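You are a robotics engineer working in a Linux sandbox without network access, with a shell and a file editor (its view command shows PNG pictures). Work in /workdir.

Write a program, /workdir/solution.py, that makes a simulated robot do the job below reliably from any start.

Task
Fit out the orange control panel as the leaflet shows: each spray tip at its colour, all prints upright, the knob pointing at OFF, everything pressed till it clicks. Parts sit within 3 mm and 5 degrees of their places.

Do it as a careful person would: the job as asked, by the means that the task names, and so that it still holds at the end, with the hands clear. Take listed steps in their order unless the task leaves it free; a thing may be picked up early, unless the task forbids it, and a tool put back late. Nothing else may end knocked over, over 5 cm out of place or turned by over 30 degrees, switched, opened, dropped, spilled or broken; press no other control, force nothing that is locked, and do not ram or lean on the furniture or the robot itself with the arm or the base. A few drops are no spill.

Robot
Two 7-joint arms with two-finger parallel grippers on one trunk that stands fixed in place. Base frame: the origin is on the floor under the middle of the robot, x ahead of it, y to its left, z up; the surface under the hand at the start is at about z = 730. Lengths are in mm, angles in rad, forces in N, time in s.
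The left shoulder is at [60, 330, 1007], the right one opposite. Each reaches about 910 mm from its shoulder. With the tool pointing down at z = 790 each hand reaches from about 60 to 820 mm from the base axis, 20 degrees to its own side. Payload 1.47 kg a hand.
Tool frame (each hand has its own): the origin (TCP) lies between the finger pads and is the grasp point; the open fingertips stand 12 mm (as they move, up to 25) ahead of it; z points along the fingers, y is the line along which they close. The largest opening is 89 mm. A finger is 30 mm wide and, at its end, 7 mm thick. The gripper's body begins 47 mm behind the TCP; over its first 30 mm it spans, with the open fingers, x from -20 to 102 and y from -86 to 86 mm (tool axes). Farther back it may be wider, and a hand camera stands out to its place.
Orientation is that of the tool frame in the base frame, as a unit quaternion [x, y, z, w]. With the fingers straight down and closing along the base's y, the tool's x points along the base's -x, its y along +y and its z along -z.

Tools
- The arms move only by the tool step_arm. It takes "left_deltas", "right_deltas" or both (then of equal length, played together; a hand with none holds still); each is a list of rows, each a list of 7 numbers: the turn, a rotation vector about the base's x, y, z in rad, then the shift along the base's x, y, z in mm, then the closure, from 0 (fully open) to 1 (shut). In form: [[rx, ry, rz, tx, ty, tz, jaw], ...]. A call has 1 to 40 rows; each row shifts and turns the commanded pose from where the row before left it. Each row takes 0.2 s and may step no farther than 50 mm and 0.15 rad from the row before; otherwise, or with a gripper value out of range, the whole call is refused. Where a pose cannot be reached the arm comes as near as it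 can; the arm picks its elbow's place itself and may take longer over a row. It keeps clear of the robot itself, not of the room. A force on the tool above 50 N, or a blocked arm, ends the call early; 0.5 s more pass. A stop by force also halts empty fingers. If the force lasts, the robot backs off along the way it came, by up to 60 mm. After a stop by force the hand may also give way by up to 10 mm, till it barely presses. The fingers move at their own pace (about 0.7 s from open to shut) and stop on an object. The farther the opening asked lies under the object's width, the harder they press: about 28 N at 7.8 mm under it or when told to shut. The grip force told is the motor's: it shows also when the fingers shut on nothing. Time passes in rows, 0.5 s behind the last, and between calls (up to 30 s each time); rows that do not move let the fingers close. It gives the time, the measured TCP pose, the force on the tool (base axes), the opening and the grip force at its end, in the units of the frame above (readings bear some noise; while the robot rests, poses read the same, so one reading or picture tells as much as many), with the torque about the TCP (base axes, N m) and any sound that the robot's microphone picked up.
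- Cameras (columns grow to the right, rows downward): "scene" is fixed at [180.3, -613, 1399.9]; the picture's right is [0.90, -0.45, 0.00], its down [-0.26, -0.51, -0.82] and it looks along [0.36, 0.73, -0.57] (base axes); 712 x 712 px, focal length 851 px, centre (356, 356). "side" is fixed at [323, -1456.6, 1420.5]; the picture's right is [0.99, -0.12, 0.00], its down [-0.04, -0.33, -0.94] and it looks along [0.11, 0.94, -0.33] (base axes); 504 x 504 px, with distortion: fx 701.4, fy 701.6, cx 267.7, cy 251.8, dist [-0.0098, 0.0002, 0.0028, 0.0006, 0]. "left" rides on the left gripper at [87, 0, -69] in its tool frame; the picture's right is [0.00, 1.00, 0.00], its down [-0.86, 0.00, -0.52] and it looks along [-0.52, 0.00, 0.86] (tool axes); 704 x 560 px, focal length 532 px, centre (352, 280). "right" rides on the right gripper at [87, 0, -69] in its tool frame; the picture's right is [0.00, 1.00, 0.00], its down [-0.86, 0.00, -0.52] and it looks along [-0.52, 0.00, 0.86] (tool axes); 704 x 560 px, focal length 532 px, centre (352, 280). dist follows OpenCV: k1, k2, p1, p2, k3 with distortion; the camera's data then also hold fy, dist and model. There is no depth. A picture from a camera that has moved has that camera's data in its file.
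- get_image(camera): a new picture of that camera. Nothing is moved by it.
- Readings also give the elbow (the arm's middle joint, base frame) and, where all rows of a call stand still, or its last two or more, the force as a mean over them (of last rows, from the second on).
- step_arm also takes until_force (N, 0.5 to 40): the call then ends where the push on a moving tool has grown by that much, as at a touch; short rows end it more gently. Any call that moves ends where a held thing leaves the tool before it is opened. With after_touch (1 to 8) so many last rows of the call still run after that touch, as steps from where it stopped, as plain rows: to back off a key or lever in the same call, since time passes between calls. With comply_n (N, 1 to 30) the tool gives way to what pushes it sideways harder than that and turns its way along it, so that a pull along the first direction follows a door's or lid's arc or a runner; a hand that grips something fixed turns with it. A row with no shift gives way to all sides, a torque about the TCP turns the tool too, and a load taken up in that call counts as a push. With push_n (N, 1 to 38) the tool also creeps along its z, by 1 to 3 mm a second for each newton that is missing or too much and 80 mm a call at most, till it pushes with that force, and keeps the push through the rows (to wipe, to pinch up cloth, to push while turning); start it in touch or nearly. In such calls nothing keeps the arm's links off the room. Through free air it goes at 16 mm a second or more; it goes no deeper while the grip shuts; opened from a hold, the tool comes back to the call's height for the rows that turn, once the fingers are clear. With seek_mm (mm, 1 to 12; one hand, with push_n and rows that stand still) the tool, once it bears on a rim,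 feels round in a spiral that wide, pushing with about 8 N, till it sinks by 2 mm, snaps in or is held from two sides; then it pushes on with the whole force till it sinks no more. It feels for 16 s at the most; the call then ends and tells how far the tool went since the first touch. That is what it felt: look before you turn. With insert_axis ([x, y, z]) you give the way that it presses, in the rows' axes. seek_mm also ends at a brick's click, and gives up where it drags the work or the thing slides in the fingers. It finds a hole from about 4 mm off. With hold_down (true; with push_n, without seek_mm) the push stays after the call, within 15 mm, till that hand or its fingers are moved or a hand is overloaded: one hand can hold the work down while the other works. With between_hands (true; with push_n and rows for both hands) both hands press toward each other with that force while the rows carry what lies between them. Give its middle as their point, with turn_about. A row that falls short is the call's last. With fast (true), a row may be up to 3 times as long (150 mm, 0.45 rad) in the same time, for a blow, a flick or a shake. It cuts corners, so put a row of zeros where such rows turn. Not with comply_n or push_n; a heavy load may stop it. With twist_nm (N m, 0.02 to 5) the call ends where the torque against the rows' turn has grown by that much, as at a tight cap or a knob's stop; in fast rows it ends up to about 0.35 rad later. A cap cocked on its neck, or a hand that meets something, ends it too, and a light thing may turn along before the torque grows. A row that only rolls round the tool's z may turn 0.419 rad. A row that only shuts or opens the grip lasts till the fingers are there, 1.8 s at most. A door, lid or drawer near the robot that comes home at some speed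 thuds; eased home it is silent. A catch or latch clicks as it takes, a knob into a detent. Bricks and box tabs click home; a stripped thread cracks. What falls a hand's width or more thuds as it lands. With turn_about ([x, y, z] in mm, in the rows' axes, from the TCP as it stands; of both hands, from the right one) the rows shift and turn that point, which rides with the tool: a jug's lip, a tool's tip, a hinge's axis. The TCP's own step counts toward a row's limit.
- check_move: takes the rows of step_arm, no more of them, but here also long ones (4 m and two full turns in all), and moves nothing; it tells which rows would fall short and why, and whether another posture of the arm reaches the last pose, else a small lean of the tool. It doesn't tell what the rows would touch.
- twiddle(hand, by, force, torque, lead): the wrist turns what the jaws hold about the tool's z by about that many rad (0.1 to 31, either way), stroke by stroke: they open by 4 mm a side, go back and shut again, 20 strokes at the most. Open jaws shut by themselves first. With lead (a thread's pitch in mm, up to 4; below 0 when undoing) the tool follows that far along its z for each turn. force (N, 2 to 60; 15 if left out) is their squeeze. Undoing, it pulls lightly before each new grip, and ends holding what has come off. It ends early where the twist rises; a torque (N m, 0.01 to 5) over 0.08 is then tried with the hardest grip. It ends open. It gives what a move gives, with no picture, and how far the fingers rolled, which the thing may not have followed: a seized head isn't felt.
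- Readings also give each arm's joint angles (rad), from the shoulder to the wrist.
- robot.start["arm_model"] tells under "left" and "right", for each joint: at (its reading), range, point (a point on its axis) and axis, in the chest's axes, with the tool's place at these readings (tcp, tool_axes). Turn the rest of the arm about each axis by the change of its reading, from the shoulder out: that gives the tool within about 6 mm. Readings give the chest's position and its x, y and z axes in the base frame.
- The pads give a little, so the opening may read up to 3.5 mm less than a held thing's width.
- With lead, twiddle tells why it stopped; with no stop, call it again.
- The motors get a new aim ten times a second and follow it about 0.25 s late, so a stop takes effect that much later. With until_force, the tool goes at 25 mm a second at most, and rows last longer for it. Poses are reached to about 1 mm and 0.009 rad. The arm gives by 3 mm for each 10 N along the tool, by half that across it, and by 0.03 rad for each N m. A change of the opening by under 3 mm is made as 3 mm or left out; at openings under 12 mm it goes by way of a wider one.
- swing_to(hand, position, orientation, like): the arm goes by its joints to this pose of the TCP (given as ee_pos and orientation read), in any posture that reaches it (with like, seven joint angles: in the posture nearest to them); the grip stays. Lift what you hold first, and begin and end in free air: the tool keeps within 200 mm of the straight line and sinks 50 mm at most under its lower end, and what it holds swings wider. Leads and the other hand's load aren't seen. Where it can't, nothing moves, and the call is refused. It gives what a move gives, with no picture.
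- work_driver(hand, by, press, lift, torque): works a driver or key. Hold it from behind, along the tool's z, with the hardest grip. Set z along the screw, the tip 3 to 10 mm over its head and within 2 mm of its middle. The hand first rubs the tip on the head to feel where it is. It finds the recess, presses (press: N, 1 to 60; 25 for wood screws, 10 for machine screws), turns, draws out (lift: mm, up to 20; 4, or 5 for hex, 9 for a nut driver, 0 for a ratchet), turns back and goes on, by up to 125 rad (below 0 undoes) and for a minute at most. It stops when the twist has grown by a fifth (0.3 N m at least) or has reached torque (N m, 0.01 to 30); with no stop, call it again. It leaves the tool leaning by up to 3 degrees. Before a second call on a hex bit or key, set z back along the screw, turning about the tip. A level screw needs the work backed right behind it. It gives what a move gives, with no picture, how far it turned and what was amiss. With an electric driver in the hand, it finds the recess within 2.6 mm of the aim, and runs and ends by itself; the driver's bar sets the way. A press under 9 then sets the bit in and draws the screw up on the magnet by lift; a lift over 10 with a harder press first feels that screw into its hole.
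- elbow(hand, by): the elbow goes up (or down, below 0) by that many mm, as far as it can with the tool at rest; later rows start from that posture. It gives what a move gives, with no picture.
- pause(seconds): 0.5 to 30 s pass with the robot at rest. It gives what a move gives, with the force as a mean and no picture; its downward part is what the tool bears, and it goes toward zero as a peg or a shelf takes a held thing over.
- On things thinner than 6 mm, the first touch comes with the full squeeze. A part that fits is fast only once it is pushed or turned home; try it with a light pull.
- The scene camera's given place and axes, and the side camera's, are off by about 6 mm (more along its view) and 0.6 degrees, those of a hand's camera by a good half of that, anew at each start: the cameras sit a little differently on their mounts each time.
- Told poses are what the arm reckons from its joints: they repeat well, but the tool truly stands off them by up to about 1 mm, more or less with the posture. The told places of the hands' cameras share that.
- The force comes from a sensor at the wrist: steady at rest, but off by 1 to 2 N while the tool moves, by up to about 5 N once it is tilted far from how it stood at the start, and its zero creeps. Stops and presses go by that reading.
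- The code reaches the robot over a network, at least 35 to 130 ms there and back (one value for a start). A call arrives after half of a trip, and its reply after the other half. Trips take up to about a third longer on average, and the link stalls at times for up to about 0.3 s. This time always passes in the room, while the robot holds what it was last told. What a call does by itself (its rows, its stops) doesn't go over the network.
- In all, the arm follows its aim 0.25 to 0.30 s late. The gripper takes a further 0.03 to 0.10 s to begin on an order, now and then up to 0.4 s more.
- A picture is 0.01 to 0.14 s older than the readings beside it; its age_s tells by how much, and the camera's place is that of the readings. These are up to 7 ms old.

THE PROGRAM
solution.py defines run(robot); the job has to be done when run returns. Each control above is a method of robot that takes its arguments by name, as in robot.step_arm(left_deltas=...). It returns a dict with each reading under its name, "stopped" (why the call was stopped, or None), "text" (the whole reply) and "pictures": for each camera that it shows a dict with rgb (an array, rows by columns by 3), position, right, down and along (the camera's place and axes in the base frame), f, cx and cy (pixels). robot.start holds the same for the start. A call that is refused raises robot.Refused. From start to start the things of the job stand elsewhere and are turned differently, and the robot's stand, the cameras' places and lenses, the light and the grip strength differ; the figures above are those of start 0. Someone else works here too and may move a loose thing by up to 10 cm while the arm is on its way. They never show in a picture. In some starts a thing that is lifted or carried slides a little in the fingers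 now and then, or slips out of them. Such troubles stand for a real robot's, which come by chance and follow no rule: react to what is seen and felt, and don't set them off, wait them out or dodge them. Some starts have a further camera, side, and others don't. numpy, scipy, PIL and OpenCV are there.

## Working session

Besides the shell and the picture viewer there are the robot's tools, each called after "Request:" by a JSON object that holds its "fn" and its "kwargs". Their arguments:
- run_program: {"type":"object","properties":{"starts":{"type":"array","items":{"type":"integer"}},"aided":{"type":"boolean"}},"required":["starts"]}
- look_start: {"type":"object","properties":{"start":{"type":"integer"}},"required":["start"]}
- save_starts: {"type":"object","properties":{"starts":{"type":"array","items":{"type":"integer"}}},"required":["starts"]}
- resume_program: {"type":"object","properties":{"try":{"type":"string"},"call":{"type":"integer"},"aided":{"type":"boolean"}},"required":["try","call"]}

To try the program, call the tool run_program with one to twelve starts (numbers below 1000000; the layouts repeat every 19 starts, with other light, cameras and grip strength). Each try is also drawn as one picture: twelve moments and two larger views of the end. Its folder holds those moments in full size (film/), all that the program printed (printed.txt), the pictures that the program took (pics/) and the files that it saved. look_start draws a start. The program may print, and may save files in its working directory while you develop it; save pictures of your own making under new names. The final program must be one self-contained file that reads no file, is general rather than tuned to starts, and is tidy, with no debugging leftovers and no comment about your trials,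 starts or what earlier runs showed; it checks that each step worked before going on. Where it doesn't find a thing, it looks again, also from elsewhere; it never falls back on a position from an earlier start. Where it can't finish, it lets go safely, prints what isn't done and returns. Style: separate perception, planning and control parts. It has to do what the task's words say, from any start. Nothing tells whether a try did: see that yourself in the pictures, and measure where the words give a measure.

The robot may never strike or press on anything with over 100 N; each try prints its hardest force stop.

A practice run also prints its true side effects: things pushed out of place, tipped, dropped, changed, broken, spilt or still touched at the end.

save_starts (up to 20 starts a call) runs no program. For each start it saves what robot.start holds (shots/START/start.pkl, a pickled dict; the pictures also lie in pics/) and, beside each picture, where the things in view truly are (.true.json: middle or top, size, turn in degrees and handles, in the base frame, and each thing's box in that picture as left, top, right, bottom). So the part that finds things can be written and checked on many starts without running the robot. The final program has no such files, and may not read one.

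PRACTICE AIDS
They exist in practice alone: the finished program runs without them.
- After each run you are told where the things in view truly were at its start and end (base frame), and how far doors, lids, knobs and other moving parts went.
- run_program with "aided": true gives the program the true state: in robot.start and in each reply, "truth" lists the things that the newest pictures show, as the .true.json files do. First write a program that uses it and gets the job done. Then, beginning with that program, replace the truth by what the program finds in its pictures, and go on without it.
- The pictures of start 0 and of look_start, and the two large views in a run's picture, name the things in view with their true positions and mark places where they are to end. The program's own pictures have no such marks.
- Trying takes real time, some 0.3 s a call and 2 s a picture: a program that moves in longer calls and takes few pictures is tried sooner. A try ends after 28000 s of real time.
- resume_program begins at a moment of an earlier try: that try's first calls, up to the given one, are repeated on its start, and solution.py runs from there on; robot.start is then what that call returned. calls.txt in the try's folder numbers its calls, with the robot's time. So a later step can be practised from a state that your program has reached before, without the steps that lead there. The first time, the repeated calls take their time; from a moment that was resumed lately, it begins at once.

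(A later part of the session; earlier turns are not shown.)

```bash
cd /workdir && cat src/30_views.py src/34_search.py
```

```text
# =============================================================================
# Perception
# =============================================================================


def sample(image, pixels):
    """Interpolated values of an image at an array of pixel positions."""
    grid = np.float32(pixels).reshape(len(pixels), -1, 2) - 0.5
    values = cv2.remap(image, grid[..., 0], grid[..., 1], cv2.INTER_LINEAR, borderMode=cv2.BORDER_REPLICATE)
    return values.reshape(pixels.shape[:-1] + image.shape[2:])


def soft_step(value, width):
    return 0.5 + 0.5 * np.tanh(value / width)


def tones_of(rgb):
    """Lightness and two colour differences, all on a log scale."""
    red, green, blue = np.moveaxis(np.log(rgb + 8), -1, 0)
    return np.stack([(red + green + blue) / 3, red - green, green - blue], -1)


@dataclass
class Camera:
    """What has been learnt about a hand camera: its place on the hand, and the tint that it gives the grey table."""
    mount: np.ndarray = field(default_factory=CAMERA_MOUNT.copy)
    tint: np.ndarray = field(default_factory=lambda: np.zeros(3, np.float32))


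class View:
    """One picture of a hand camera, with the pose that it was taken from."""

    HUES = {"red": (6, 17, 0.55), "orange": (39, 14, 0.7), "wood": (57, 14, 0.3), "yellow": (80, 14, 0.6),
            "green": (138, 25, 0.35), "blue": (-116, 25, 0.3), "display": (111, 25, 0.09)}

    def __init__(self, picture, tool, opening, camera):
        self.tool, self.opening, self.camera = tool, opening, camera
        self.focal, self.centre = picture["f"], np.array([picture["cx"], picture["cy"]])
        self.rgb = cv2.GaussianBlur(np.float32(picture["rgb"]), (0, 0), 0.7)
        self.size = np.array(self.rgb.shape[1::-1])
        self.free = self.beside_fingers(opening)

    @property
    def pose(self):
        return self.tool @ self.camera.mount

    def pixels_of(self, local):
        return self.centre + self.focal * local[..., :2] / np.maximum(local[..., 2:], 1.0)

    def project(self, points):
        return self.pixels_of(carry(inverse(self.pose), points))

    def rays(self, pixels):
        return unit(np.c_[(pixels - self.centre) / self.focal, np.ones(len(pixels))]) @ self.pose[:3, :3].T

    def beside_fingers(self, opening):
        free = np.ones(self.rgb.shape[:2], np.uint8)
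        half, tip = opening / 2, fingertip_reach(opening)
        for side in (1, -1):
            for ys, zs in (((half - 1, half + 8), (tip - 40, tip + 1)), ((half, half + 15), (tip - 40, tip - 12)),
                           ((half, half + 35), (tip - 70, tip - 34))):
                corners = np.array(list(itertools.product((-17, 17), np.multiply(ys, side), zs)))
                outline = cv2.convexHull(np.int32(self.pixels_of(carry(inverse(self.camera.mount), corners))))
                cv2.fillConvexPoly(free, outline, 0)
        return free > 0

    def without(self, things, margin=3):
        """The same view with some things, each a (shape, pose), blanked out."""
        covered = np.zeros(self.free.shape, np.uint8)
        for shape, pose in things:
            points = carry(pose, shape.rim_points)
            if carry(inverse(self.pose), points)[:, 2].min() > 20:
                cv2.fillConvexPoly(covered, cv2.convexHull(np.int32(self.project(points))), 1)
        view = copy.copy(self)
        view.free = self.free & (cv2.dilate(covered, np.ones((2 * margin + 1,) * 2, np.uint8)) == 0)
        return view

    @cached_property
    def tones(self):
        return tones_of(self.rgb) - self.camera.tint

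    @cached_property
    def lightness(self):
        """Lightness against that of the table round about, which takes out soft shadows."""
        small = self.tones[5::10, 5::10]
        grey = self.free[5::10, 5::10] & (np.hypot(small[..., 1], small[..., 2]) < 0.07)
        grey |= not grey.any()
        nearest = ndimage.distance_transform_edt(~grey, return_distances=False, return_indices=True)
        span = int(np.clip(11 * self.focal / (self.pose[2, 3] - TABLE_Z), 13, 41)) | 1
        table = ndimage.median_filter(small[..., 0][tuple(nearest)], span, mode="reflect")
        return self.tones[..., 0] - cv2.resize(cv2.GaussianBlur(table, (0, 0), 1.5), tuple(self.size))

    @cached_property
    def colours(self):
        """How well each pixel goes with each of the COLOURS, from 0 to 255."""
        first, second = self.tones[..., 1], self.tones[..., 2]
        hue, strength = np.arctan2(second, first), np.hypot(first, second)
        maps = {name: np.exp(-(wrap(hue - np.radians(mid)) / np.radians(width)) ** 4) * soft_step(strength - least, least / 3)
                for name, (mid, width, least) in self.HUES.items()}
        maps["display"] *= soft_step(0.4 - strength, 0.1)
        maps["steel"] = soft_step(0.35 - strength, 0.15)
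        maps["black"] = soft_step(-0.42 - self.lightness, 0.22) * soft_step(0.45 - strength, 0.2)
        maps["white"] = soft_step(self.lightness - 0.22, 0.2) * soft_step(0.24 - strength, 0.08)
        maps["table"] = soft_step(0.11 - strength, 0.04) * (1 - maps["black"]) * (1 - maps["white"])
        maps["any"] = 1 - np.maximum(maps["orange"], maps["wood"])
        return np.uint8(255 * np.array([maps[name] for name in COLOURS]))

    @cached_property
    def grain(self):
        """Edge strength (0 to 1) times the cosine and sine of twice the edge's direction."""
        scale = 8 * (self.rgb.mean(2, keepdims=True) + 25)
        across, down = (cv2.Sobel(self.rgb, cv2.CV_32F, *order) / scale for order in ((1, 0), (0, 1)))
        xx, yy, xy = (cv2.GaussianBlur(part.sum(2), (0, 0), 0.8) for part in (across ** 2, down ** 2, across * down))
        return np.dstack([xx - yy, 2 * xy]) / (xx + yy + 0.06 ** 2)[..., None]

    def shows(self, pixels, border=3):
        inside = ((pixels > border) & (pixels < self.size - border)).all(-1)
        column, row = np.moveaxis(np.clip(pixels, 0, self.size - 1).astype(int), -1, 0)
        return inside & self.free[row, column]

    def edges_of(self, shape, pose):
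        """A shape's edges in this picture: (points in its frame, pixels, normals in the picture)."""
        points, tangents = shape.edges(carry(inverse(pose), self.pose[:3, 3]))
        pixels = self.project(carry(pose, points))
        ahead = unit(self.project(carry(pose, points + 0.1 * tangents)) - pixels)
        shown = self.shows(pixels)
        return points[shown], pixels[shown], ahead[shown, ::-1] * (1, -1)

    def nearest_edges(self, pixels, normals, reach):
        """How far along each normal the picture's edge lies, and how clear it is (0 to 1)."""
        steps = np.arange(-np.ceil(reach) - 1.5, np.ceil(reach) + 1.6, 0.5)
        line = pixels[:, None] + steps[:, None] * normals[:, None]
        sideways = normals[:, None, ::-1] * (1, -1)
        profile = sum(sample(self.rgb, line + k * sideways) for k in (-1, 0, 1)) / 3
        slope = np.linalg.norm(profile[:, 4:] - profile[:, :-4], axis=2) / 2
        slope /= profile.mean((1, 2))[:, None] + 25
        before, here, after = slope[:, :-2], slope[:, 1:-1], slope[:, 2:]
        places = steps[3:-3]
        merit = np.sqrt(here) * ((here >= before) & (here > after)) * np.exp(-0.7 * (places / reach) ** 2)
        best = np.arange(len(pixels)), merit.argmax(1)
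        bend = np.minimum(before[best] - 2 * here[best] + after[best], -1e-9)
        offsets = places[best[1]] + np.clip(0.25 * (before[best] - after[best]) / bend, -0.25, 0.25)
        clear = here[best] ** 2 / (here[best] ** 2 + 0.06 ** 2)
        return offsets, clear * (merit[best] > 0) * self.shows(pixels + offsets[:, None] * normals)


def nudged(pose, twist):
    """The pose, shifted and turned about its own origin along its parent's axes."""
    return frame(Rotation.from_rotvec(twist[3:]).as_matrix() @ pose[:3, :3], pose[:3, 3] + twist[:3])


def twist_between(start, end):
    return np.r_[end[:3, 3] - start[:3, 3], turn_between(start, end)]


@dataclass
class Fit:
    """A fitted pose, the share of its edges that the pictures bear out, and how firmly they fix it."""
    pose: np.ndarray
    support: float
    count: int
    information: np.ndarray


def edge_equations(shape, pose, view, reach):
    """Per edge point: its shift in the picture for a twist of the shape, the shift wanted, and a weight."""
    points, pixels, normals = view.edges_of(shape, pose)
    if not len(points):
        return np.zeros((0, 8))
    offsets, clear = view.nearest_edges(pixels, normals, reach)
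    world = carry(pose, points)
    local = carry(inverse(view.pose), world)
    slopes = np.c_[normals, -(normals * local[:, :2]).sum(1) / local[:, 2]] * view.focal / local[:, 2:]
    slopes = slopes @ view.pose[:3, :3].T
    return np.c_[slopes, np.cross(world - pose[:3, 3], slopes), offsets, clear]


def fit_edges(shape, pose, views, freedom, reaches=(4, 3, 2, 1.5), axes=np.eye(3)):
    """The pose near the given one that lays the shape's edges on those in the views.

    `freedom` holds how far the shifts along the three axes and the turns about them may plausibly be off.
    """
    both = np.kron(np.eye(2), axes)
    guess, prior = pose, both @ np.diag(1 / np.square(freedom)) @ both.T
    for reach in reaches:
        table = np.vstack([edge_equations(shape, pose, view, reach) for view in views])
        slopes, offsets, clear = table[:, :6], table[:, 6], table[:, 7]
        twist = np.zeros(6)
        for scale in np.geomspace(reach, max(0.5, reach / 5), 5):
            misses = offsets - slopes @ twist
            weights = clear / (1 + (misses / scale) ** 2) ** 2
            information = slopes.T @ (slopes * weights[:, None])
            twist = np.linalg.solve(information + prior,
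                                    slopes.T @ (weights * offsets) + prior @ twist_between(pose, guess))
        pose = nudged(pose, twist)
    support = (clear * np.exp(-0.5 * misses ** 2)).sum() / max(len(clear), 1)
    return Fit(pose, float(support), len(clear), information)


def grid_of(radius, step):
    """Level shifts that fill a circle."""
    marks = np.arange(-np.floor(radius / step), np.floor(radius / step) + 1) * step
    points = np.stack(np.meshgrid(marks, marks, [0.0]), -1).reshape(-1, 3)
    return points[np.linalg.norm(points, axis=1) <= radius + 1e-6]


def picture_moves(view, pose, shifts):
    return (view.project(pose[:3, 3] + shifts) - view.project(pose[:3, 3]))[:, None]


def edge_likeness(shape, pose, view, shifts):
    """For each shift of the pose: how well the picture bears out the shape's edges, from 0 to 1."""
    _, pixels, normals = view.edges_of(shape, pose)
    if len(pixels) < 20:
        return np.zeros(len(shifts))
    few = slice(None, None, len(pixels) // 150 + 1)
    doubled = np.c_[normals[few, 0] ** 2 - normals[few, 1] ** 2, 2 * normals[few].prod(1)]
    return (sample(view.grain, pixels[few] + picture_moves(view, pose, shifts)) * doubled).sum(-1).clip(0).mean(1)


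def colour_likeness(shape, pose, view, shifts):
    """For each shift of the pose: how well the picture shows the shape's colours in it and not round it."""
    pixels, moves = view.project(carry(pose, shape.rim_points)), picture_moves(view, pose, shifts)
    low, high = pixels.min(0), pixels.max(0)
    cells = np.stack(np.meshgrid(*np.linspace(1.15 * low - 0.15 * high, 1.15 * high - 0.15 * low, 26).T), -1)
    local = inverse(pose)
    colours = shape.cast(carry(local, view.pose[:3, 3]), view.rays(cells.reshape(-1, 2)) @ local[:3, :3].T)[1]
    colours, shown = colours.reshape(cells.shape[:2]), view.shows(cells)

    def agreement(colour, where):
        column, row = np.moveaxis(np.clip(cells[where & shown] + moves, 0, view.size - 1).astype(int), -1, 0)
        return view.colours[colour, row, column].mean(1) / 255 if column.size else np.full(len(shifts), 0.5)

    present = [colour for colour in range(len(COLOURS)) if (colours == colour).sum() >= 5]
    inside = np.array([agreement(colour, colours == colour) for colour in present] or [0.0])
    near, nearby = (cv2.dilate(np.uint8(colours >= 0), np.ones((k, k), np.uint8)) > 0 for k in (3, 7))
    around = 1 - (shape.head.colour != "steel") * agreement(COLOURS.index(shape.head.colour), nearby & ~near)
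    return np.exp(np.mean(np.log(inside + 0.03), 0)) * np.sqrt(around)


def likeness(shape, pose, view, shifts, doubt=0.0):
    """Edges and colours together. `doubt` discounts the colours, which mislead in the hand's shadow."""
    colours = colour_likeness(shape, pose, view, shifts)
    return edge_likeness(shape, pose, view, shifts) * (doubt + (1 - doubt) * colours)


def views_on(views, point, radius, most=3):
    """The views that show a ball best: whole, near and from above."""
    def merit(view):
        way = view.pose[:3, 3] - point
        ring = view.project(point) + circle(0, 0, radius * view.focal / np.linalg.norm(way))[::6]
        return view.shows(ring).mean() ** 6 * unit(way)[2] ** 2 / np.linalg.norm(way) * (way @ view.pose[:3, 2] < 0)
    ranked = sorted(views, key=merit, reverse=True)
    return [view for view in ranked[:most] if merit(view) > max(0.3 * merit(ranked[0]), 1e-4)]


@dataclass(eq=False)
class Sighting:
    """A part that has been seen, and how well the pictures bore it out."""
    kind: Kind
    pose: np.ndarray
    score: float

    @property
    def middle(self):
        return carry(self.pose, (0, 0, self.kind.shape.middle))

    def overlaps(self, other):
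        room = (min(self.kind.shape.head.width) + min(other.kind.shape.head.width)) / 2
        return np.linalg.norm(self.middle - other.middle) < 0.75 * room


def best_fit(shape, guesses, views, reach, freedom, doubt=0.0):
    """The best of the guessed poses, each moved by up to `reach`, fitted to the edges: (pose, score)."""
    def scores(pose, shifts):
        return [likeness(shape, pose, view, shifts, doubt) for view in views]

    shifts = grid_of(reach, np.clip(reach / 10, 0.6, 1.5))
    totals = np.array([np.sum(scores(guess, shifts), 0) for guess in guesses])
    fitted = []
    for k in np.argsort(-totals.max(1))[:3]:
        pose = fit_edges(shape, moved(guesses[k], shifts[totals[k].argmax()]), views, freedom, (3, 2, 1.5)).pose
        fitted.append((pose, float(np.max(scores(pose, grid_of(0.7, 0.7)), 1).mean())))
    return max(fitted, key=lambda entry: entry[1])


def best_oblong(share, size, rim, yaws):
    """Where on a map an oblong has most of the share inside it and least in the rim round it: (response, pose)."""
    marks = np.arange(-np.ceil(max(size) / 2 / MAP_STEP) - 15, np.ceil(max(size) / 2 / MAP_STEP) + 16) * MAP_STEP
    offsets = np.stack(np.meshgrid(marks, marks, [0], indexing="ij"), -1)[:, :, 0]
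    best = (-np.inf, np.eye(4))
    for yaw in np.radians(yaws):
        beyond = (np.abs(carry(turn(z=-yaw), offsets)[..., :2]) - np.divide(size, 2)).max(-1)
        inside, outside = soft_step(-beyond, 1.0), np.abs(beyond - 6) < 6
        kernel = inside / inside.sum() - rim * outside / outside.sum()
        response = cv2.filter2D(np.float32(share), -1, np.float32(kernel), borderType=cv2.BORDER_CONSTANT)
        if response.max() > best[0]:
            best = (response.max(), moved(turn(z=yaw), MAP_POINTS[np.unravel_index(response.argmax(), response.shape)]))
    return best


def find_slab(shape, views):
    """A large oblong thing of one colour, such as the panel or the rack: (pose, score)."""
    share = top_view(views, colour_layer(shape.head.colour), -shape.low)
    rough = best_oblong(share, shape.head.width, 0.5, range(0, 180, 2))[1] @ shift(z=-shape.low)
    guesses = [rough @ shift(x=slide) @ turn(z=flip + yaw)
               for flip in (0, np.pi) for yaw in np.radians((-1.5, 0, 1.5)) for slide in (-16, 0, 16)]
    fits = [best_fit(shape, guesses, [view], 10, (5, 5, 0.5, 0.003, 0.003, 0.03))
            for view in views_on(views, rough[:3, 3], 60)]
    return max(fits, key=lambda entry: entry[1], default=(rough, 0.0))


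def find_wall(views):
    """The y of the wall at the left, whose foot is a long straight edge on the table; None if there is none."""
    tones = top_view(views, lambda view: np.dstack([view.lightness, 3 * view.tones[..., 1:]]))
    seen = top_view(views, lambda view: view.free) > 0.5
    steps = np.linalg.norm(tones[:, 4:] - tones[:, :-4], axis=2) * (seen[:, 4:] & seen[:, :-4])
    line = np.median(steps[(MAP_X > 280) & (MAP_X < 680)], 0) * (MAP_Y[2:-2] > 420)
    return MAP_Y[2:-2][np.argmax(line > 0.8 * line.max())] if line.max() > 0.08 else None


def find_leaflets(views):
    """Poses of the middles of the leaflets' feet, where the table gives way to paper; x points behind them."""
    paper = ndimage.uniform_filter1d(top_view(views, colour_layer("white")), 3, axis=0)
    seen = top_view(views, lambda view: view.free) > 0.5
    rise = (np.roll(paper, -2, 0) - np.roll(paper, 2, 0) - 0.3) * seen * ((MAP_X > 600) & (MAP_X < 900))[:, None]
    leaflets = []
    for _ in range(3):
        response, pose = best_oblong(rise, (MAP_STEP, LEAFLET_WIDTH), 0, np.arange(-15, 15.1, 0.5))
        if response < 0.06:
            break
        leaflets.append(pose)
        rise[np.abs(carry(inverse(pose), MAP_POINTS)[..., 1]) < LEAFLET_WIDTH / 2] = -0.3
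    return leaflets


def spots_on(share, radius, allowed, most):
    """The places on a map where a patch of about this radius stands out best."""
    inner, outer = (cv2.GaussianBlur(np.float32(share), (0, 0), factor * radius / MAP_STEP) for factor in (0.55, 1.6))
    response = (inner - outer) * allowed
    peaks = np.argwhere((response == ndimage.maximum_filter(response, 9)) & (response > 0.04))
    return [MAP_POINTS[tuple(peak)] for peak in sorted(peaks, key=lambda peak: -response[tuple(peak)])[:most]]


def guesses_at(kind, rests, spot, height):
    """Poses of the kind, in each rest and heading, that put this height on its axis over the spot."""
    poses = []
    for rest in rests:
        any_turn = abs(rest[2, 2]) > 0.99 and kind.shape.head.is_round and not (kind is KNOB and rest[2, 2] > 0)
        for yaw in [0.0] if any_turn else np.arange(0, 2 * np.pi, np.pi / 12):
            pose = turn(z=yaw) @ rest
            poses.append(moved(pose, spot - carry(pose, (0, 0, height)) * (1, 1, 0)))
    return poses


ON_TABLE, LEANING = (3, 3, 0.3, 0.01, 0.01, 0.15), (3, 3, 2, 0.15, 0.15, 0.15)


def sight_at(kind, guesses, views, reach, freedom=ON_TABLE, doubt=0.0):
    chosen = views_on(views, carry(guesses[0], (0, 0, kind.shape.middle)), kind.shape.radius + 6)
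    return Sighting(kind, *best_fit(kind.shape, guesses, chosen, reach, freedom, doubt)) if chosen else None


def better_of(seen, other):
    """The first sighting, unless the other is clearly better."""
    return other if other and other.score > 1.15 * seen.score else seen


def sight_leaning(seen, views, doubt=0.0):
    """The sighting again, in case the part leans on something."""
    shape = seen.kind.shape
    floor = carry(seen.pose, shape.rim_points)[:, 2].min()
    guesses = [seen.pose]
    for angle, way in itertools.product((0.2, 0.4, 0.6), np.arange(6) * np.pi / 3):
        axis = turn(z=heading(seen.pose, 2) + way)[:3, 1]
        tipped = shift(*seen.middle) @ turn(*angle * axis) @ shift(*-seen.middle) @ seen.pose
        guesses.append(moved(tipped, (floor - carry(tipped, shape.rim_points)[:, 2].min()) * UP))
    leaning = sight_at(seen.kind, guesses, views, 6, LEANING, doubt)
    tips = leaning and np.linalg.norm(leaning.pose[2, :3] - seen.pose[2, :3]) > 0.1
    return better_of(seen, leaning) if tips else seen


def find_lying(kind, views, allowed):
    """Sightings of the kind in its usual rests, wherever its telltale colour shows on the table."""
    colour, height, radius = kind.cue
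    share = top_view(views, colour_layer(colour), carry(kind.usual_rests[0], (0, 0, height))[2])
    return [sight_at(kind, guesses_at(kind, kind.usual_rests, spot, height), views, 6)
            for spot in spots_on(share, radius, allowed, 14 if colour == "black" else 4)]


def find_fallen(kind, views, allowed, ground, level):
    """Sightings of the kind in any rest, wherever something hides a ground of this colour and level."""
    share = top_view(views, lambda view: 1 - colour_layer(ground)(view), level + 10) * allowed
    sightings = []
    for spot in spots_on(share, kind.shape.radius, allowed, 8):
        rough = sight_at(kind, guesses_at(kind, kind.all_rests, spot + level * UP, kind.shape.middle), views, 12)
        sightings.append(rough and sight_leaning(rough, views))
    return sightings
```

```bash
cd /workdir && cat src/32_calib.py src/33_mosaic.py src/35_prints.py src/36_close.py src/38_bench.py
```

```text
def calibrate_mount(sightings, panel):
    """The camera's true place on its hand, from fits of the panel in views with different turns.

    A sighting is (view, fit). Returns the mount and the panel's pose.
    """
    spreads = np.array([2.5, 2.5, 6, 0.007, 0.007, 0.007, 5, 5, 0.6, 1e-4, 1e-4, 0.03])
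    level = frame(turn(z=heading(panel))[:3, :3], (*panel[:2, 3], TABLE_Z + PANEL_HEIGHT))
    seen = []
    for view, fit in sightings:
        lever = np.eye(6)
        lever[:3, 3:] = np.cross(np.eye(3), fit.pose[:3, 3] - view.tool[:3, 3]).T
        scatter = np.linalg.inv(fit.information / 2 + 1e-6 * np.eye(6))
        scatter += lever @ np.diag([0.3 ** 2] * 3 + [0.001 ** 2] * 3) @ lever.T
        seen.append((view.tool, inverse(view.pose) @ fit.pose, np.linalg.cholesky(np.linalg.inv(scatter)).T))

    def unpack(x):
        return CAMERA_MOUNT @ nudged(np.eye(4), (x * spreads)[:6]), nudged(level, (x * spreads)[6:])

    def misses(x):
        mount, pose = unpack(x)
        return np.concatenate([x] + [weight @ twist_between(pose, tool @ mount @ local) for tool, local, weight in seen])

    return unpack(least_squares(misses, np.zeros(12), loss="soft_l1", f_scale=2.0).x)


def learn_tint(camera, views):
    """Most of what the views show of the bench is bare grey table."""
    points = MAP_POINTS[::3, ::3].reshape(-1, 3)
    points = points[(points[:, 0] < 720) & (points[:, 1] < 450)]
    tones = []
    for view in views:
        pixels = view.project(points)
        tones.append(tones_of(sample(view.rgb, pixels[None])[0, view.shows(pixels)]))
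    tints = np.vstack(tones)[:, 1:]
    tint = np.median(tints[np.abs(tints).max(1) < 0.35], 0)
    camera.tint[1:] = np.median(tints[np.linalg.norm(tints - tint, axis=1) < 0.08], 0)


MAP_STEP = 2.0
MAP_X, MAP_Y = np.arange(220, 920, MAP_STEP), np.arange(-440, 680, MAP_STEP)
MAP_POINTS = np.stack(np.meshgrid(MAP_X, MAP_Y, [TABLE_Z], indexing="ij"), -1)[:, :, 0]


def top_view(views, layer, height=0.0):
    """A map of the bench at a height, averaged from each view's layer; steep views count most."""
    points = MAP_POINTS + (0, 0, height)
    total, weights = 0.0, 1e-6
    for view in views:
        pixels = view.project(points)
        weight = view.shows(pixels) * unit(view.pose[:3, 3] - points)[..., 2] ** 6
        total = total + (sample(np.float32(layer(view)), pixels).T * weight.T).T
        weights = weights + weight
    return (total.T / weights.T).T


def colour_layer(name):
    return lambda view: view.colours[COLOURS.index(name)] / 255


def fit_print(kind, pose, view):
    """The pose, turned about its axis and slid across it so that the part's print lies on the picture's.

    Returns it with how well they match, from 0 to 1.
    """
    step, spare = 0.25, 10
    half = int(max(np.linalg.norm(np.vstack(mark), axis=1).max() for mark in kind.marks) / step) + 8

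    def detail(image, size):
        return cv2.GaussianBlur(image, (0, 0), size / step) - cv2.GaussianBlur(image, (0, 0), 3 * size / step)

    line = np.arange(-half - spare, half + spare + 1) * step
    pixels = view.project(carry(pose, np.stack(np.meshgrid(line, line, [kind.shape.face]), -1)[:, :, 0]))
    light = np.log(sample(view.rgb, pixels)[..., 1] + 25) * kind.ink
    drawings = [np.zeros((2 * half + 1,) * 2, np.uint8) for _ in kind.marks]
    for drawing, mark in zip(drawings, kind.marks):
        for corners in mark:
            cv2.fillPoly(drawing, [np.int32(np.round(16 * (corners / step + half)))], 1, shift=4)

    def matches(angles, size):
        picture = np.tanh(detail(light, size) / 0.08) * np.float32(view.shows(pixels))
        templates = [np.tanh(detail(np.float32(drawing), size) / 0.25) for drawing in drawings]
        for angle in angles:
            warp = cv2.getRotationMatrix2D((half, half), -np.degrees(angle), 1)
            maps = [cv2.matchTemplate(picture, cv2.warpAffine(t, warp, t.shape) / np.abs(t).sum(), cv2.TM_CCORR)
                    for t in templates]
            slip = np.mean([cv2.minMaxLoc(response)[3] for response in maps], 0) - spare
            yield np.mean([response.max() for response in maps]), angle, *(slip * step)

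    if not kind.shape.head.is_round:
        match, angle, _, _ = max(matches((0, np.pi), 0.35))
        return pose @ turn(z=angle), match
    rough = max(matches(np.radians(np.arange(0, 360, 3)), 0.6))[1]
    fine = np.array(list(matches(rough + np.radians(np.arange(-8, 8.1, 0.4)), 0.3)))
    weights = (fine[:, 0] - np.percentile(fine[:, 0], 70)).clip(1e-9)
    _, angle, x, y = weights @ fine / weights.sum()
    return pose @ shift(x, y) @ turn(z=angle), fine[:, 0].max()


def read_labels(panel, views):
    """The colour of the label at each tip's hole."""
    shares = np.zeros((len(LABELS), len(TIP_COLOURS)))
    for row, label in zip(shares, LABELS):
        points = carry(panel, np.array([*label, 0]) + grid_of(3, 1) * (4, 0.8, 0))
        for view in views_on(views, points.mean(0), 20):
            pixels = view.project(points)
            row += [sample(view.colours[COLOURS.index(name)], pixels[None]).mean() for name in TIP_COLOURS]
    return [TIP_COLOURS[k] for k in linear_sum_assignment(shares, maximize=True)[1]]


class Clutter:
    """Whatever else stands on the bench: the space through which no view shows the bare table."""

    LAYERS = np.arange(2.0, 100.0, 4.0)
    TALLEST = 70.0

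    def __init__(self, views, known, open_table):
        bare, other = (np.zeros((len(self.LAYERS), *open_table.shape), np.uint8) for _ in range(2))
        for view in views:
            pixels = view.project(MAP_POINTS)
            seen = view.without(known, margin=6).shows(pixels) & open_table
            table, tape = (sample(view.colours[COLOURS.index(name)], pixels) > 100 for name in ("table", "yellow"))
            is_bare = (table & (np.abs(sample(view.lightness, pixels)) < 0.22)) | ndimage.binary_dilation(tape)
            is_bare = ndimage.binary_opening(is_bare | ~seen, iterations=2, border_value=1)
            eye = view.pose[:3, 3]
            for layer, height in enumerate(self.LAYERS[self.LAYERS < self.TALLEST]):
                shrink = 1 - height / (eye[2] - TABLE_Z)
                warp = np.c_[shrink * np.eye(2), (1 - shrink) * (eye - MAP_POINTS[0, 0])[1::-1] / MAP_STEP]
                for votes, where in ((bare, seen & is_bare), (other, seen & ~is_bare)):
                    votes[layer] += cv2.warpAffine(np.uint8(where), warp, where.shape[::-1], flags=cv2.INTER_NEAREST)
        filled = np.logical_and.accumulate(other > 4 * bare, 0)
        filled &= ndimage.binary_opening(filled[3], np.ones((3, 3)))
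        filled |= ndimage.binary_closing(filled, np.ones((1, 9, 9)))
        filled[0, 0, 0] = True
        self.gaps = np.float32(ndimage.distance_transform_edt(~filled, (4.0, MAP_STEP, MAP_STEP))) - 1

    def distance(self, points):
        cells = (points - MAP_POINTS[0, 0] - (0, 0, self.LAYERS[0])) / (MAP_STEP, MAP_STEP, 4.0)
        return ndimage.map_coordinates(self.gaps, np.moveaxis(cells, -1, 0)[[2, 0, 1]], order=1, mode="nearest")




LEGIBLE = 0.15


def with_print_read(kind, pose, view):
    """The pose with the turn that the part's print shows; None if glare or shadow hides that."""
    if not kind.has_print or pose[2, 2] < 0.8:
        return None
    read, match = fit_print(kind, pose, view)
    return read if match > LEGIBLE else None


def find_panel(bench, view, held=()):
    """The panel's pose in a close view that has it about where it was, and how well the picture bears that out."""
    view = view.without([*held, *[(part.kind.shape, part.pose) for part in bench.loose]])
    panel, shifts = Assembly(bench.fitted_panel()), grid_of(12, 0.6)
    merit = edge_likeness(panel, bench.panel, view, shifts) * (1 - 0.015 * np.linalg.norm(shifts, axis=1))
    fit = fit_edges(panel, moved(bench.panel, shifts[merit.argmax()]), [view], (3, 3, 0.2, 0.001, 0.001, 0.015),
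                    (7, 5, 3, 2, 1.5))
    return fit.pose, fit.support * (fit.count > 60)


def sight_closely(part, view):
    """A closer sighting of a part near its last known pose, with its print read."""
    kind, doubt = part.kind, 0.3

    def sight(guesses, reach):
        return Sighting(kind, *best_fit(kind.shape, guesses, [view], reach, ON_TABLE, doubt))

    seen = sight([part.pose], 8)
    if seen.score < 0.4:
        turned = [nudged(part.pose, np.r_[0, 0, 0, yaw * UP]) for yaw in np.radians(np.arange(0, 360, 15))]
        seen = better_of(seen, sight(turned, 30))
    if (read := with_print_read(kind, seen.pose, view)) is not None:
        seen = sight([read], 0)
    seen = sight_leaning(seen, [view], doubt)
    if (read := with_print_read(kind, seen.pose, view)) is not None:
        seen.pose[:3, :3] = read[:3, :3]
    elif kind.shape.head.is_round:
        seen.pose[:3, :3] = swing_onto(part.pose[:3, 2], seen.pose[:3, 2]) @ part.pose[:3, :3]
    return seen


def sight_neighbours(bench, part, view):
    """Bring up to date what lies close to a part, since the fingers have to pass it."""
    for other in bench.loose:
        if other is not part and gap_xy(other.pose, part.pose) < 80:
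            seen = sight_at(other.kind, [other.pose], [view], 3, doubt=0.3)
            other.pose = seen.pose if seen and seen.score > 0.45 else other.pose
    if bench.rack is not None and gap_xy(bench.rack, part.pose) < 160:
        bare = view.without([(other.kind.shape, other.pose) for other in bench.loose])
        fit = fit_edges(RACK, bench.rack, [bare], (1, 1, 0.3, 0.001, 0.001, 0.01))
        bench.rack = fit.pose if fit.support > 0.5 and fit.count > 100 else bench.rack


@dataclass
class Load:
    """A part in the fingers: its pose in the tool frame, and the direction there that was up as it was taken."""
    kind: Kind
    pose: np.ndarray
    up: np.ndarray


def sight_in_hand(load, view):
    """The part's pose in the tool frame, and its support. It may have slid along the pads from where it was."""
    kind, pose, closing = load.kind, view.tool @ load.pose, view.tool[:3, 1]
    aside = unit(np.cross(closing, view.tool[:3, :3] @ load.up))
    axes = np.stack([aside, closing, np.cross(aside, closing)], 1)
    shape = Squashed(kind.shape, (view.opening + 0.3) / kind.shape.head.width[0]) if kind.is_soft else kind.shape
    spin = 0.1 if kind is KNOB else 0.01
    fit = fit_edges(shape, pose, [view], (1.5, 0.3, 0.4, 0.005, 0.02, spin), (6, 4, 3, 2, 1.5), axes)

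    sight = unit(pose[:3, 3] - view.pose[:3, 3])
    slides = np.outer(np.arange(-12, 12.1, 0.3), unit(np.cross(closing, sight)))
    guesses = [nudged(pose, np.r_[depth * sight, pitch * closing])
               for depth in range(-6, 13, 3) for pitch in np.arange(-0.45, 0.46, 0.09)]
    merits = np.array([edge_likeness(shape, guess, view, slides) for guess in guesses])
    slid = max((fit_edges(shape, moved(guesses[k], slides[merits[k].argmax()]), [view],
                          (3, 0.3, 3, 0.02, 0.1, spin), (6, 4, 3, 2, 1.5), axes)
                for k in np.argsort(-merits.max(1))[:4]), key=lambda other: other.support)
    if slid.support > fit.support + 0.1:
        fit = slid
    if kind.shape.head.is_round and (read := with_print_read(kind, fit.pose, view)) is not None:
        fit.pose[:3, :3] = read[:3, :3]
    return inverse(view.tool) @ fit.pose, fit.support


def sight_seated(bench, seat, view):
    """The pose of a seat's part in the panel's frame, and how well a close view of the panel bears that out."""
    panel, _ = find_panel(bench, view)
    others = [(shape, panel @ local) for shape, local in bench.fitted_panel(but=seat)[1:] if shape is not SHAFT]
    view = view.without([(shape, pose) for shape, pose in others if gap_xy(pose, panel @ seat.local) > 1], margin=0)
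    pose, score = best_fit(seat.kind.shape, [panel @ seat.local], [view], 1, (1, 1, 2, 0.02, 0.02, 0.1), doubt=0.5)
    if (read := with_print_read(seat.kind, pose, view)) is not None:
        pose[:3, :3] = read[:3, :3]
    return inverse(panel) @ pose, score
@dataclass(eq=False)
class Seat:
    """A part's place on the panel: its pose there, whether the part is in it, and whether it has clicked."""
    kind: Kind
    local: np.ndarray
    filled: bool = False
    home: bool = False

    def __str__(self):
        return f"the {self.kind.name} at ({self.local[0, 3]:.0f}, {self.local[1, 3]:.0f}) on the panel"


def leaflet_steps(label_colours):
    """The seats, in the leaflet's steps."""
    def seats(*kinds):
        return [Seat(kind, shift(*SEATS[kind.name])) for kind in kinds]
    return [[Seat(GROMMET, shift(*hole)) for hole in TIP_HOLES], seats(METER, GAUGE), seats(ROCKER, INDICATOR), seats(KNOB),
            [Seat(TIPS[colour], shift(*hole, GROMMET.shape.high)) for colour, hole in zip(label_colours, TIP_HOLES)]]


@dataclass
class Bench:
    """What is known of the bench, with the sightings and the tool's poses that have led to setbacks."""
    room: object
    panel: np.ndarray = None
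    rack: np.ndarray = None
    clutter: Clutter = None
    loose: list = field(default_factory=list)
    steps: list = field(default_factory=list)
    false_leads: list = field(default_factory=list)
    bad_holds: list = field(default_factory=list)

    @property
    def seats(self):
        return [seat for step in self.steps for seat in step]

    def fitted_panel(self, but=None):
        """The panel with what is on it, as (shape, pose in its frame)."""
        pieces = [(seat.kind.shape, seat.local) for seat in self.seats if seat.filled and seat is not but]
        bare_shaft = not any(shape is KNOB.shape for shape, _ in pieces)
        return [(PANEL, np.eye(4)), *pieces] + [(SHAFT, shift(*SEATS["knob"]))] * bare_shaft

    def things(self, but=None):
        """Everything known but one part or seat, as (shape, pose)."""
        things = [(shape, self.panel @ local) for shape, local in self.fitted_panel(but)]
        things += [(RACK, self.rack)] * (self.rack is not None)
        return things + [(part.kind.shape, part.pose) for part in self.loose if part is not but]

    def solids(self, but=None):
        return [solid for thing in self.things(but) for solid in solids_of(*thing)]

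    def missing(self):
        """The kinds of which fewer lie about than seats are empty."""
        return [kind for kind in KINDS if sum(part.kind is kind for part in self.loose)
                < sum(seat.kind is kind and not seat.filled for seat in self.seats)]

    def open_table(self):
        return (self.room.distance(MAP_POINTS) > 8) & (MAP_POINTS[..., 0] > 255)

    def bare(self, level):
        """Where on the map nothing known stands at this height over the table."""
        points = MAP_POINTS + (level + 2) * UP
        gaps = [solid.distance(points) for solid in self.solids()]
        return np.min(gaps, 0) > 3

    def adopt(self, sightings, least):
        """Take the best sightings for the missing parts. Those far off, or where a close look failed, count less."""
        def merit(seen):
            failures = sum(lead.kind is seen.kind and lead.overlaps(seen) for lead in self.false_leads)
            far_off = self.panel[1, 3] - seen.pose[1, 3] > 380
            return seen.score * 0.5 ** (failures + far_off)

        for seen in sorted(filter(None, sightings), key=merit, reverse=True):
            if merit(seen) > least and seen.kind in self.missing() and not any(map(seen.overlaps, self.loose)):
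                self.loose.append(seen)




def find_parts(bench, views, least):
    """Bring the bench's loose parts up to date: confirm the known ones, then look for those that are missing."""
    again = [(part, sight_at(part.kind, [part.pose], views, 4)) for part in bench.loose]
    bench.loose = [part for part, seen in again if seen is None or seen.score > 0.2]
    table = bench.open_table() & bench.bare(10)
    sightings = [seen for kind in bench.missing() for seen in find_lying(kind, views, table)]
    if bench.rack is not None:
        for kind, hole in itertools.product(set(bench.missing()) & set(TIPS.values()), RACK_HOLES):
            sightings.append(sight_at(kind, [bench.rack @ shift(*hole, -RACK_DEPTH) @ kind.standing], views, 3))
    bench.adopt(sightings, 0.35)

    on_panel = ~bench.bare(PANEL_HEIGHT - 5) & bench.bare(PANEL_HEIGHT)
    for kind in bench.missing():
        sightings += find_fallen(kind, views, table & bench.bare(10), "table", 0.0)
        sightings += find_fallen(kind, views, on_panel, "orange", PANEL_HEIGHT)
    bench.adopt(sightings, least)
    bench.loose = [sight_leaning(part, views) if part.score < 0.45 else part for part in bench.loose]
```

```bash
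cd /workdir && cat src/60_control.py src/70_scout.py
```

```text
# =============================================================================
# Control
# =============================================================================


class Setback(Exception):
    """A step did not work; the job looks again and retries."""


class Hand:
    """One arm with its gripper and camera."""

    def __init__(self, robot, name, room):
        self.robot, self.name = robot, name
        self.kin = Kinematics(robot.start["arm_model"][name], np.array(robot.start["chest position"], float))
        self.planner = ArmPlanner(self.kin, room)
        self.camera = Camera()
        self.other = None
        self.load = None
        self.closure = 0.0
        self.read(robot.start)
        self.aim = self.pose.copy()

    def read(self, reply):
        def reading(key):
            return np.array(reply[f"{self.name}_{key}"], float)
        self.pose = frame(Rotation.from_quat(reading("orientation")).as_matrix(), reading("ee_pos"))
        self.joints = reading("joint angles")
        self.force = reading("mean force" if f"{self.name}_mean force" in reply else "wrist_force")
        self.opening = float(reading("opening"))
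        self.squeeze = float(reading("gripper_force"))
        self.stopped = reply.get("stopped")
        self.fell_short = "out of reach" in reply["text"]
        self.heard = str(reply.get("heard") or "")

    @property
    def has_grip(self):
        return self.squeeze > 3

    def check_load(self):
        if self.load and not self.has_grip:
            kind, self.load = self.load.kind, None
            raise Setback(f"the {kind.name} slipped out of the fingers")

    def step(self, rows, **options):
        self.read(self.robot.step_arm(**{f"{self.name}_deltas": rows}, **options))
        if self.stopped or self.fell_short or "push_n" in options:
            self.aim = self.pose.copy()
        self.check_load()

    def rows_to(self, goal, pace):
        spin, way = turn_between(self.aim, goal), goal[:3, 3] - self.aim[:3, 3]
        count = int(np.clip(np.ceil(max(np.linalg.norm(way) / pace, np.linalg.norm(spin) / 0.12)), 1, 38))
        return [[*(spin / count).tolist(), *(way / count).tolist(), self.closure]] * count

    def still(self, count=1):
        return [[0.0] * 6 + [self.closure]] * count

    def line(self, goal, pace=30.0, until_force=None):
        """Go straight to the goal; False if something stopped the hand on the way."""
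        rows = self.rows_to(goal, pace)
        self.aim = goal.copy()
        if until_force:
            self.step(rows, until_force=until_force)
        else:
            self.step(rows + self.still())
        return not self.stopped

    def settle(self, goal, tolerance=0.4, tries=5):
        """Take out what is left between the fingertips and their goal, a little at a time."""
        tips = (0, 0, 25)
        for _ in range(tries):
            miss, spin = carry(goal, tips) - carry(self.pose, tips), turn_between(self.pose, goal)
            if np.linalg.norm(miss * (1, 1, 0.5)) < tolerance and np.linalg.norm(spin) < 0.012:
                break
            self.line(nudged(self.aim, np.r_[0.7 * miss, spin * (np.linalg.norm(spin) > 0.008)]))

    def lower_to(self, goal):
        if not self.line(goal, pace=5.0, until_force=6):
            note('met', twist_between(goal, self.pose), self.force)
            raise Setback(f"the {self.name} hand met something on its way down")
        if np.linalg.norm(goal[:3, 3] - self.pose[:3, 3]) > 6:
            raise Setback(f"the {self.name} hand fell short")

    def feel_down(self, depth, force):
        """Go down until something is touched, by `depth` at most."""
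        self.line(moved(self.aim, -depth * UP), pace=1.0, until_force=force)

    def push(self, force, lean=0.0, **options):
        """Push down. As the arm gives it drags the work outward, which a lean toward the shoulder makes up for."""
        inward = unit((self.kin.shoulder - self.pose[:3, 3]) * (1, 1, 0))
        self.step(self.still(3), push_n=force, insert_axis=unit(lean * inward - UP).tolist(), **options)

    def ease_off(self):
        self.rise(0.6 * max(self.force[2], 0))

    def rise(self, height):
        self.line(moved(self.aim, height * UP))

    def rest(self):
        self.step(self.still(2))

    def set_opening(self, opening):
        self.closure = float(np.clip(1 - (opening - 0.5) / FULL_OPENING, 0, 1)) if opening > 0 else 1.0
        self.step(self.still(2))

    def let_go(self, opening):
        self.load = None
        self.set_opening(opening)

    def look(self):
        self.rest()
        return View(self.robot.get_image(camera=self.name)["pictures"][self.name], self.pose, self.opening, self.camera)

    def has_way_to(self, posture):
        return self.planner.route(self.joints, posture, self.other.planner.outline(self.other.joints))

    def swing(self, goal, posture):
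        """Go by the joints to a pose in free air."""
        route = self.has_way_to(posture)
        if route is None:
            raise Setback(f"the {self.name} arm has no clear way")
        for q in route:
            stop = goal if q is route[-1] else self.kin.forward(q[None])[0][0]
            try:
                self.read(self.robot.swing_to(hand=self.name, position=stop[:3, 3].tolist(), like=q.tolist(),
                                              orientation=Rotation.from_matrix(stop[:3, :3]).as_quat().tolist()))
            except self.robot.Refused as refusal:
                raise Setback(f"the {self.name} arm can't swing there: {refusal}") from refusal
            self.aim = self.pose.copy()
            self.check_load()
            if self.stopped:
                raise Setback(f"the {self.name} arm was stopped: {self.stopped}")

    def raise_elbow(self):
        """An elbow that is folded inward goes up, once the wrist has been rolled away from its limit."""
        if abs(self.joints[2]) > 1.5:
            roll = self.joints - [0, 0, 0, 0, 0, 0, 1.3 * np.sign(self.joints[6])]
            self.line(self.kin.forward(roll[None])[0][0])
            self.read(self.robot.elbow(hand=self.name, by=200))
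            upright = np.r_[self.joints[0] + self.joints[2], 0, 0, self.joints[3:]]
            self.swing(self.kin.forward(upright[None])[0][0], upright)

    @property
    def is_parked(self):
        return np.linalg.norm(self.planner.rest_pose[:3, 3] - self.pose[:3, 3]) < 20

    def park(self):
        if not self.is_parked:
            self.swing(self.planner.rest_pose, self.planner.rest_posture)

    def take_over(self):
        self.other.park()


class Scout:
    """Takes the hand cameras round the bench and keeps what is known of it up to date."""

    YAWS = {"right": (0, 0.4, 0.8, 1.2), "left": (0, 0.9, -0.9, 1.3, -1.3)}
    FIRST_SWEEP = (370, 550, 730), {"right": (-170, 30), "left": (230, 400)}
    OTHER_SWEEP = (300, 460, 640, 800), {"right": (-310, -90), "left": (120, 310, 470)}
    SIDES = ((0, 0.45, 290), (1.57, 0.35, 290), (-1.57, 0.6, 290), (2.6, 0.5, 260), (-2.6, 0.75, 260))

    def __init__(self, hands, bench):
        self.hands, self.bench = hands, bench

    def view_of(self, hand, target, distance, slants, yaws):
        """A picture of the target from the first of the given directions that the hand can take, or None."""
        poses = viewing_poses(target, distance, slants, yaws)
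        postures, found = hand.planner.postures(poses)
        outline = spread(poses, hand.planner.HAND)
        found &= (self.bench.room.distance(outline).min(1) > 25) & (outline[..., 2].min(1) > TABLE_Z + 100)
        for k in np.flatnonzero(found):
            if hand.has_way_to(postures[k]):
                hand.swing(poses[k], postures[k])
                return hand.look()
        return None

    def views_round(self, hand, target, sides=SIDES):
        """Pictures of the target from several sides, each given as (yaw, slant, distance)."""
        hand.take_over()
        hand.set_opening(FULL_OPENING)
        views = [self.view_of(hand, target, distance, slant + 0.15 * np.arange(4), yaw + np.array([0, 0.4, -0.4]))
                 for yaw, slant, distance in sides]
        return list(filter(None, views))

    def sweep(self, xs, rows):
        """Pictures of the whole bench from above."""
        views = []
        for name, hand in sorted(self.hands.items(), key=lambda entry: (entry[1].is_parked, entry[0] == "left")):
            hand.take_over()
            hand.set_opening(FULL_OPENING)
            targets = [(x, y, TABLE_Z + 10) for k, y in enumerate(rows[name]) for x in xs[::(-1) ** k]]
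            own = [self.view_of(hand, target, 340, (0, 0.2, 0.4, 0.55, 0.7), self.YAWS[name]) for target in targets]
            own = list(filter(None, own))
            if own and not hand.camera.tint.any():
                learn_tint(hand.camera, own)
            views += own
        return views

    def place_panel(self, views):
        pose, score = find_slab(PANEL, views)
        note('slab', score, pose[:3, 3], np.degrees(heading(pose)))
        if score < 0.3:
            raise Setback("the panel wasn't found")
        self.bench.panel = pose

    def panel_fits(self, views):
        """The views that show the panel well, each as (view, fit)."""
        shape, freedom = Assembly(self.bench.fitted_panel()), (5, 5, 5, 0.01, 0.01, 0.02)
        fits = [fit_edges(shape, best_fit(PANEL, [self.bench.panel], [view], 10, freedom)[0], [view], freedom)
                for view in views]
        note('fits', [(round(fit.support, 2), fit.count) for fit in fits])
        sightings = [(view, fit) for view, fit in zip(views, fits) if fit.support > 0.5 and fit.count > 300]
        if len(sightings) < 2:
            raise Setback("the panel isn't where it was")
        return sightings

    def calibrate(self, hand):
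        """Learn where the hand's camera truly sits, by viewing the panel from several sides. Returns the views."""
        views = self.views_round(hand, self.bench.panel[:3, 3])
        for _ in range(2):
            hand.camera.mount, self.bench.panel = calibrate_mount(self.panel_fits(views), self.bench.panel)
        return views

    def survey(self):
        """The first look at everything."""
        bench = self.bench
        views = self.sweep(*self.FIRST_SWEEP)
        bench.room.wall_y = find_wall(views) or np.inf
        bench.room.leaflets = find_leaflets(views) or bench.room.leaflets
        self.place_panel(views)
        close = [view for name in ("left", "right") for view in self.calibrate(self.hands[name])]
        rack, score = find_slab(RACK, views)
        bench.rack = rack if score > 0.25 else None
        bench.steps = leaflet_steps(read_labels(bench.panel, close))
        self.take_stock(views + close)

    def look_again(self, hand):
        """Look at the place under the hand, where something went wrong, and then at everything."""
        spot = np.r_[hand.pose[:2, 3], TABLE_Z + 10]
        views = self.views_round(hand, spot, self.SIDES[:3]) + self.sweep(*self.FIRST_SWEEP)
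        self.place_panel(views)
        views += self.views_round(self.hands["left"], self.bench.panel[:3, 3])
        self.take_stock(views)

    def take_stock(self, views):
        """Find the loose parts and the clutter; look from elsewhere if a part is missing."""
        bench = self.bench
        find_parts(bench, views, least=0.28)
        if bench.missing():
            views = views + self.sweep(*self.OTHER_SWEEP)
            find_parts(bench, views, least=0.12)
        note('stock', [(p.kind.name, round(p.score, 2), p.middle.round().tolist()) for p in bench.loose], [k.name for k in bench.missing()])
        bench.clutter = Clutter(views, bench.things(), bench.open_table())
```

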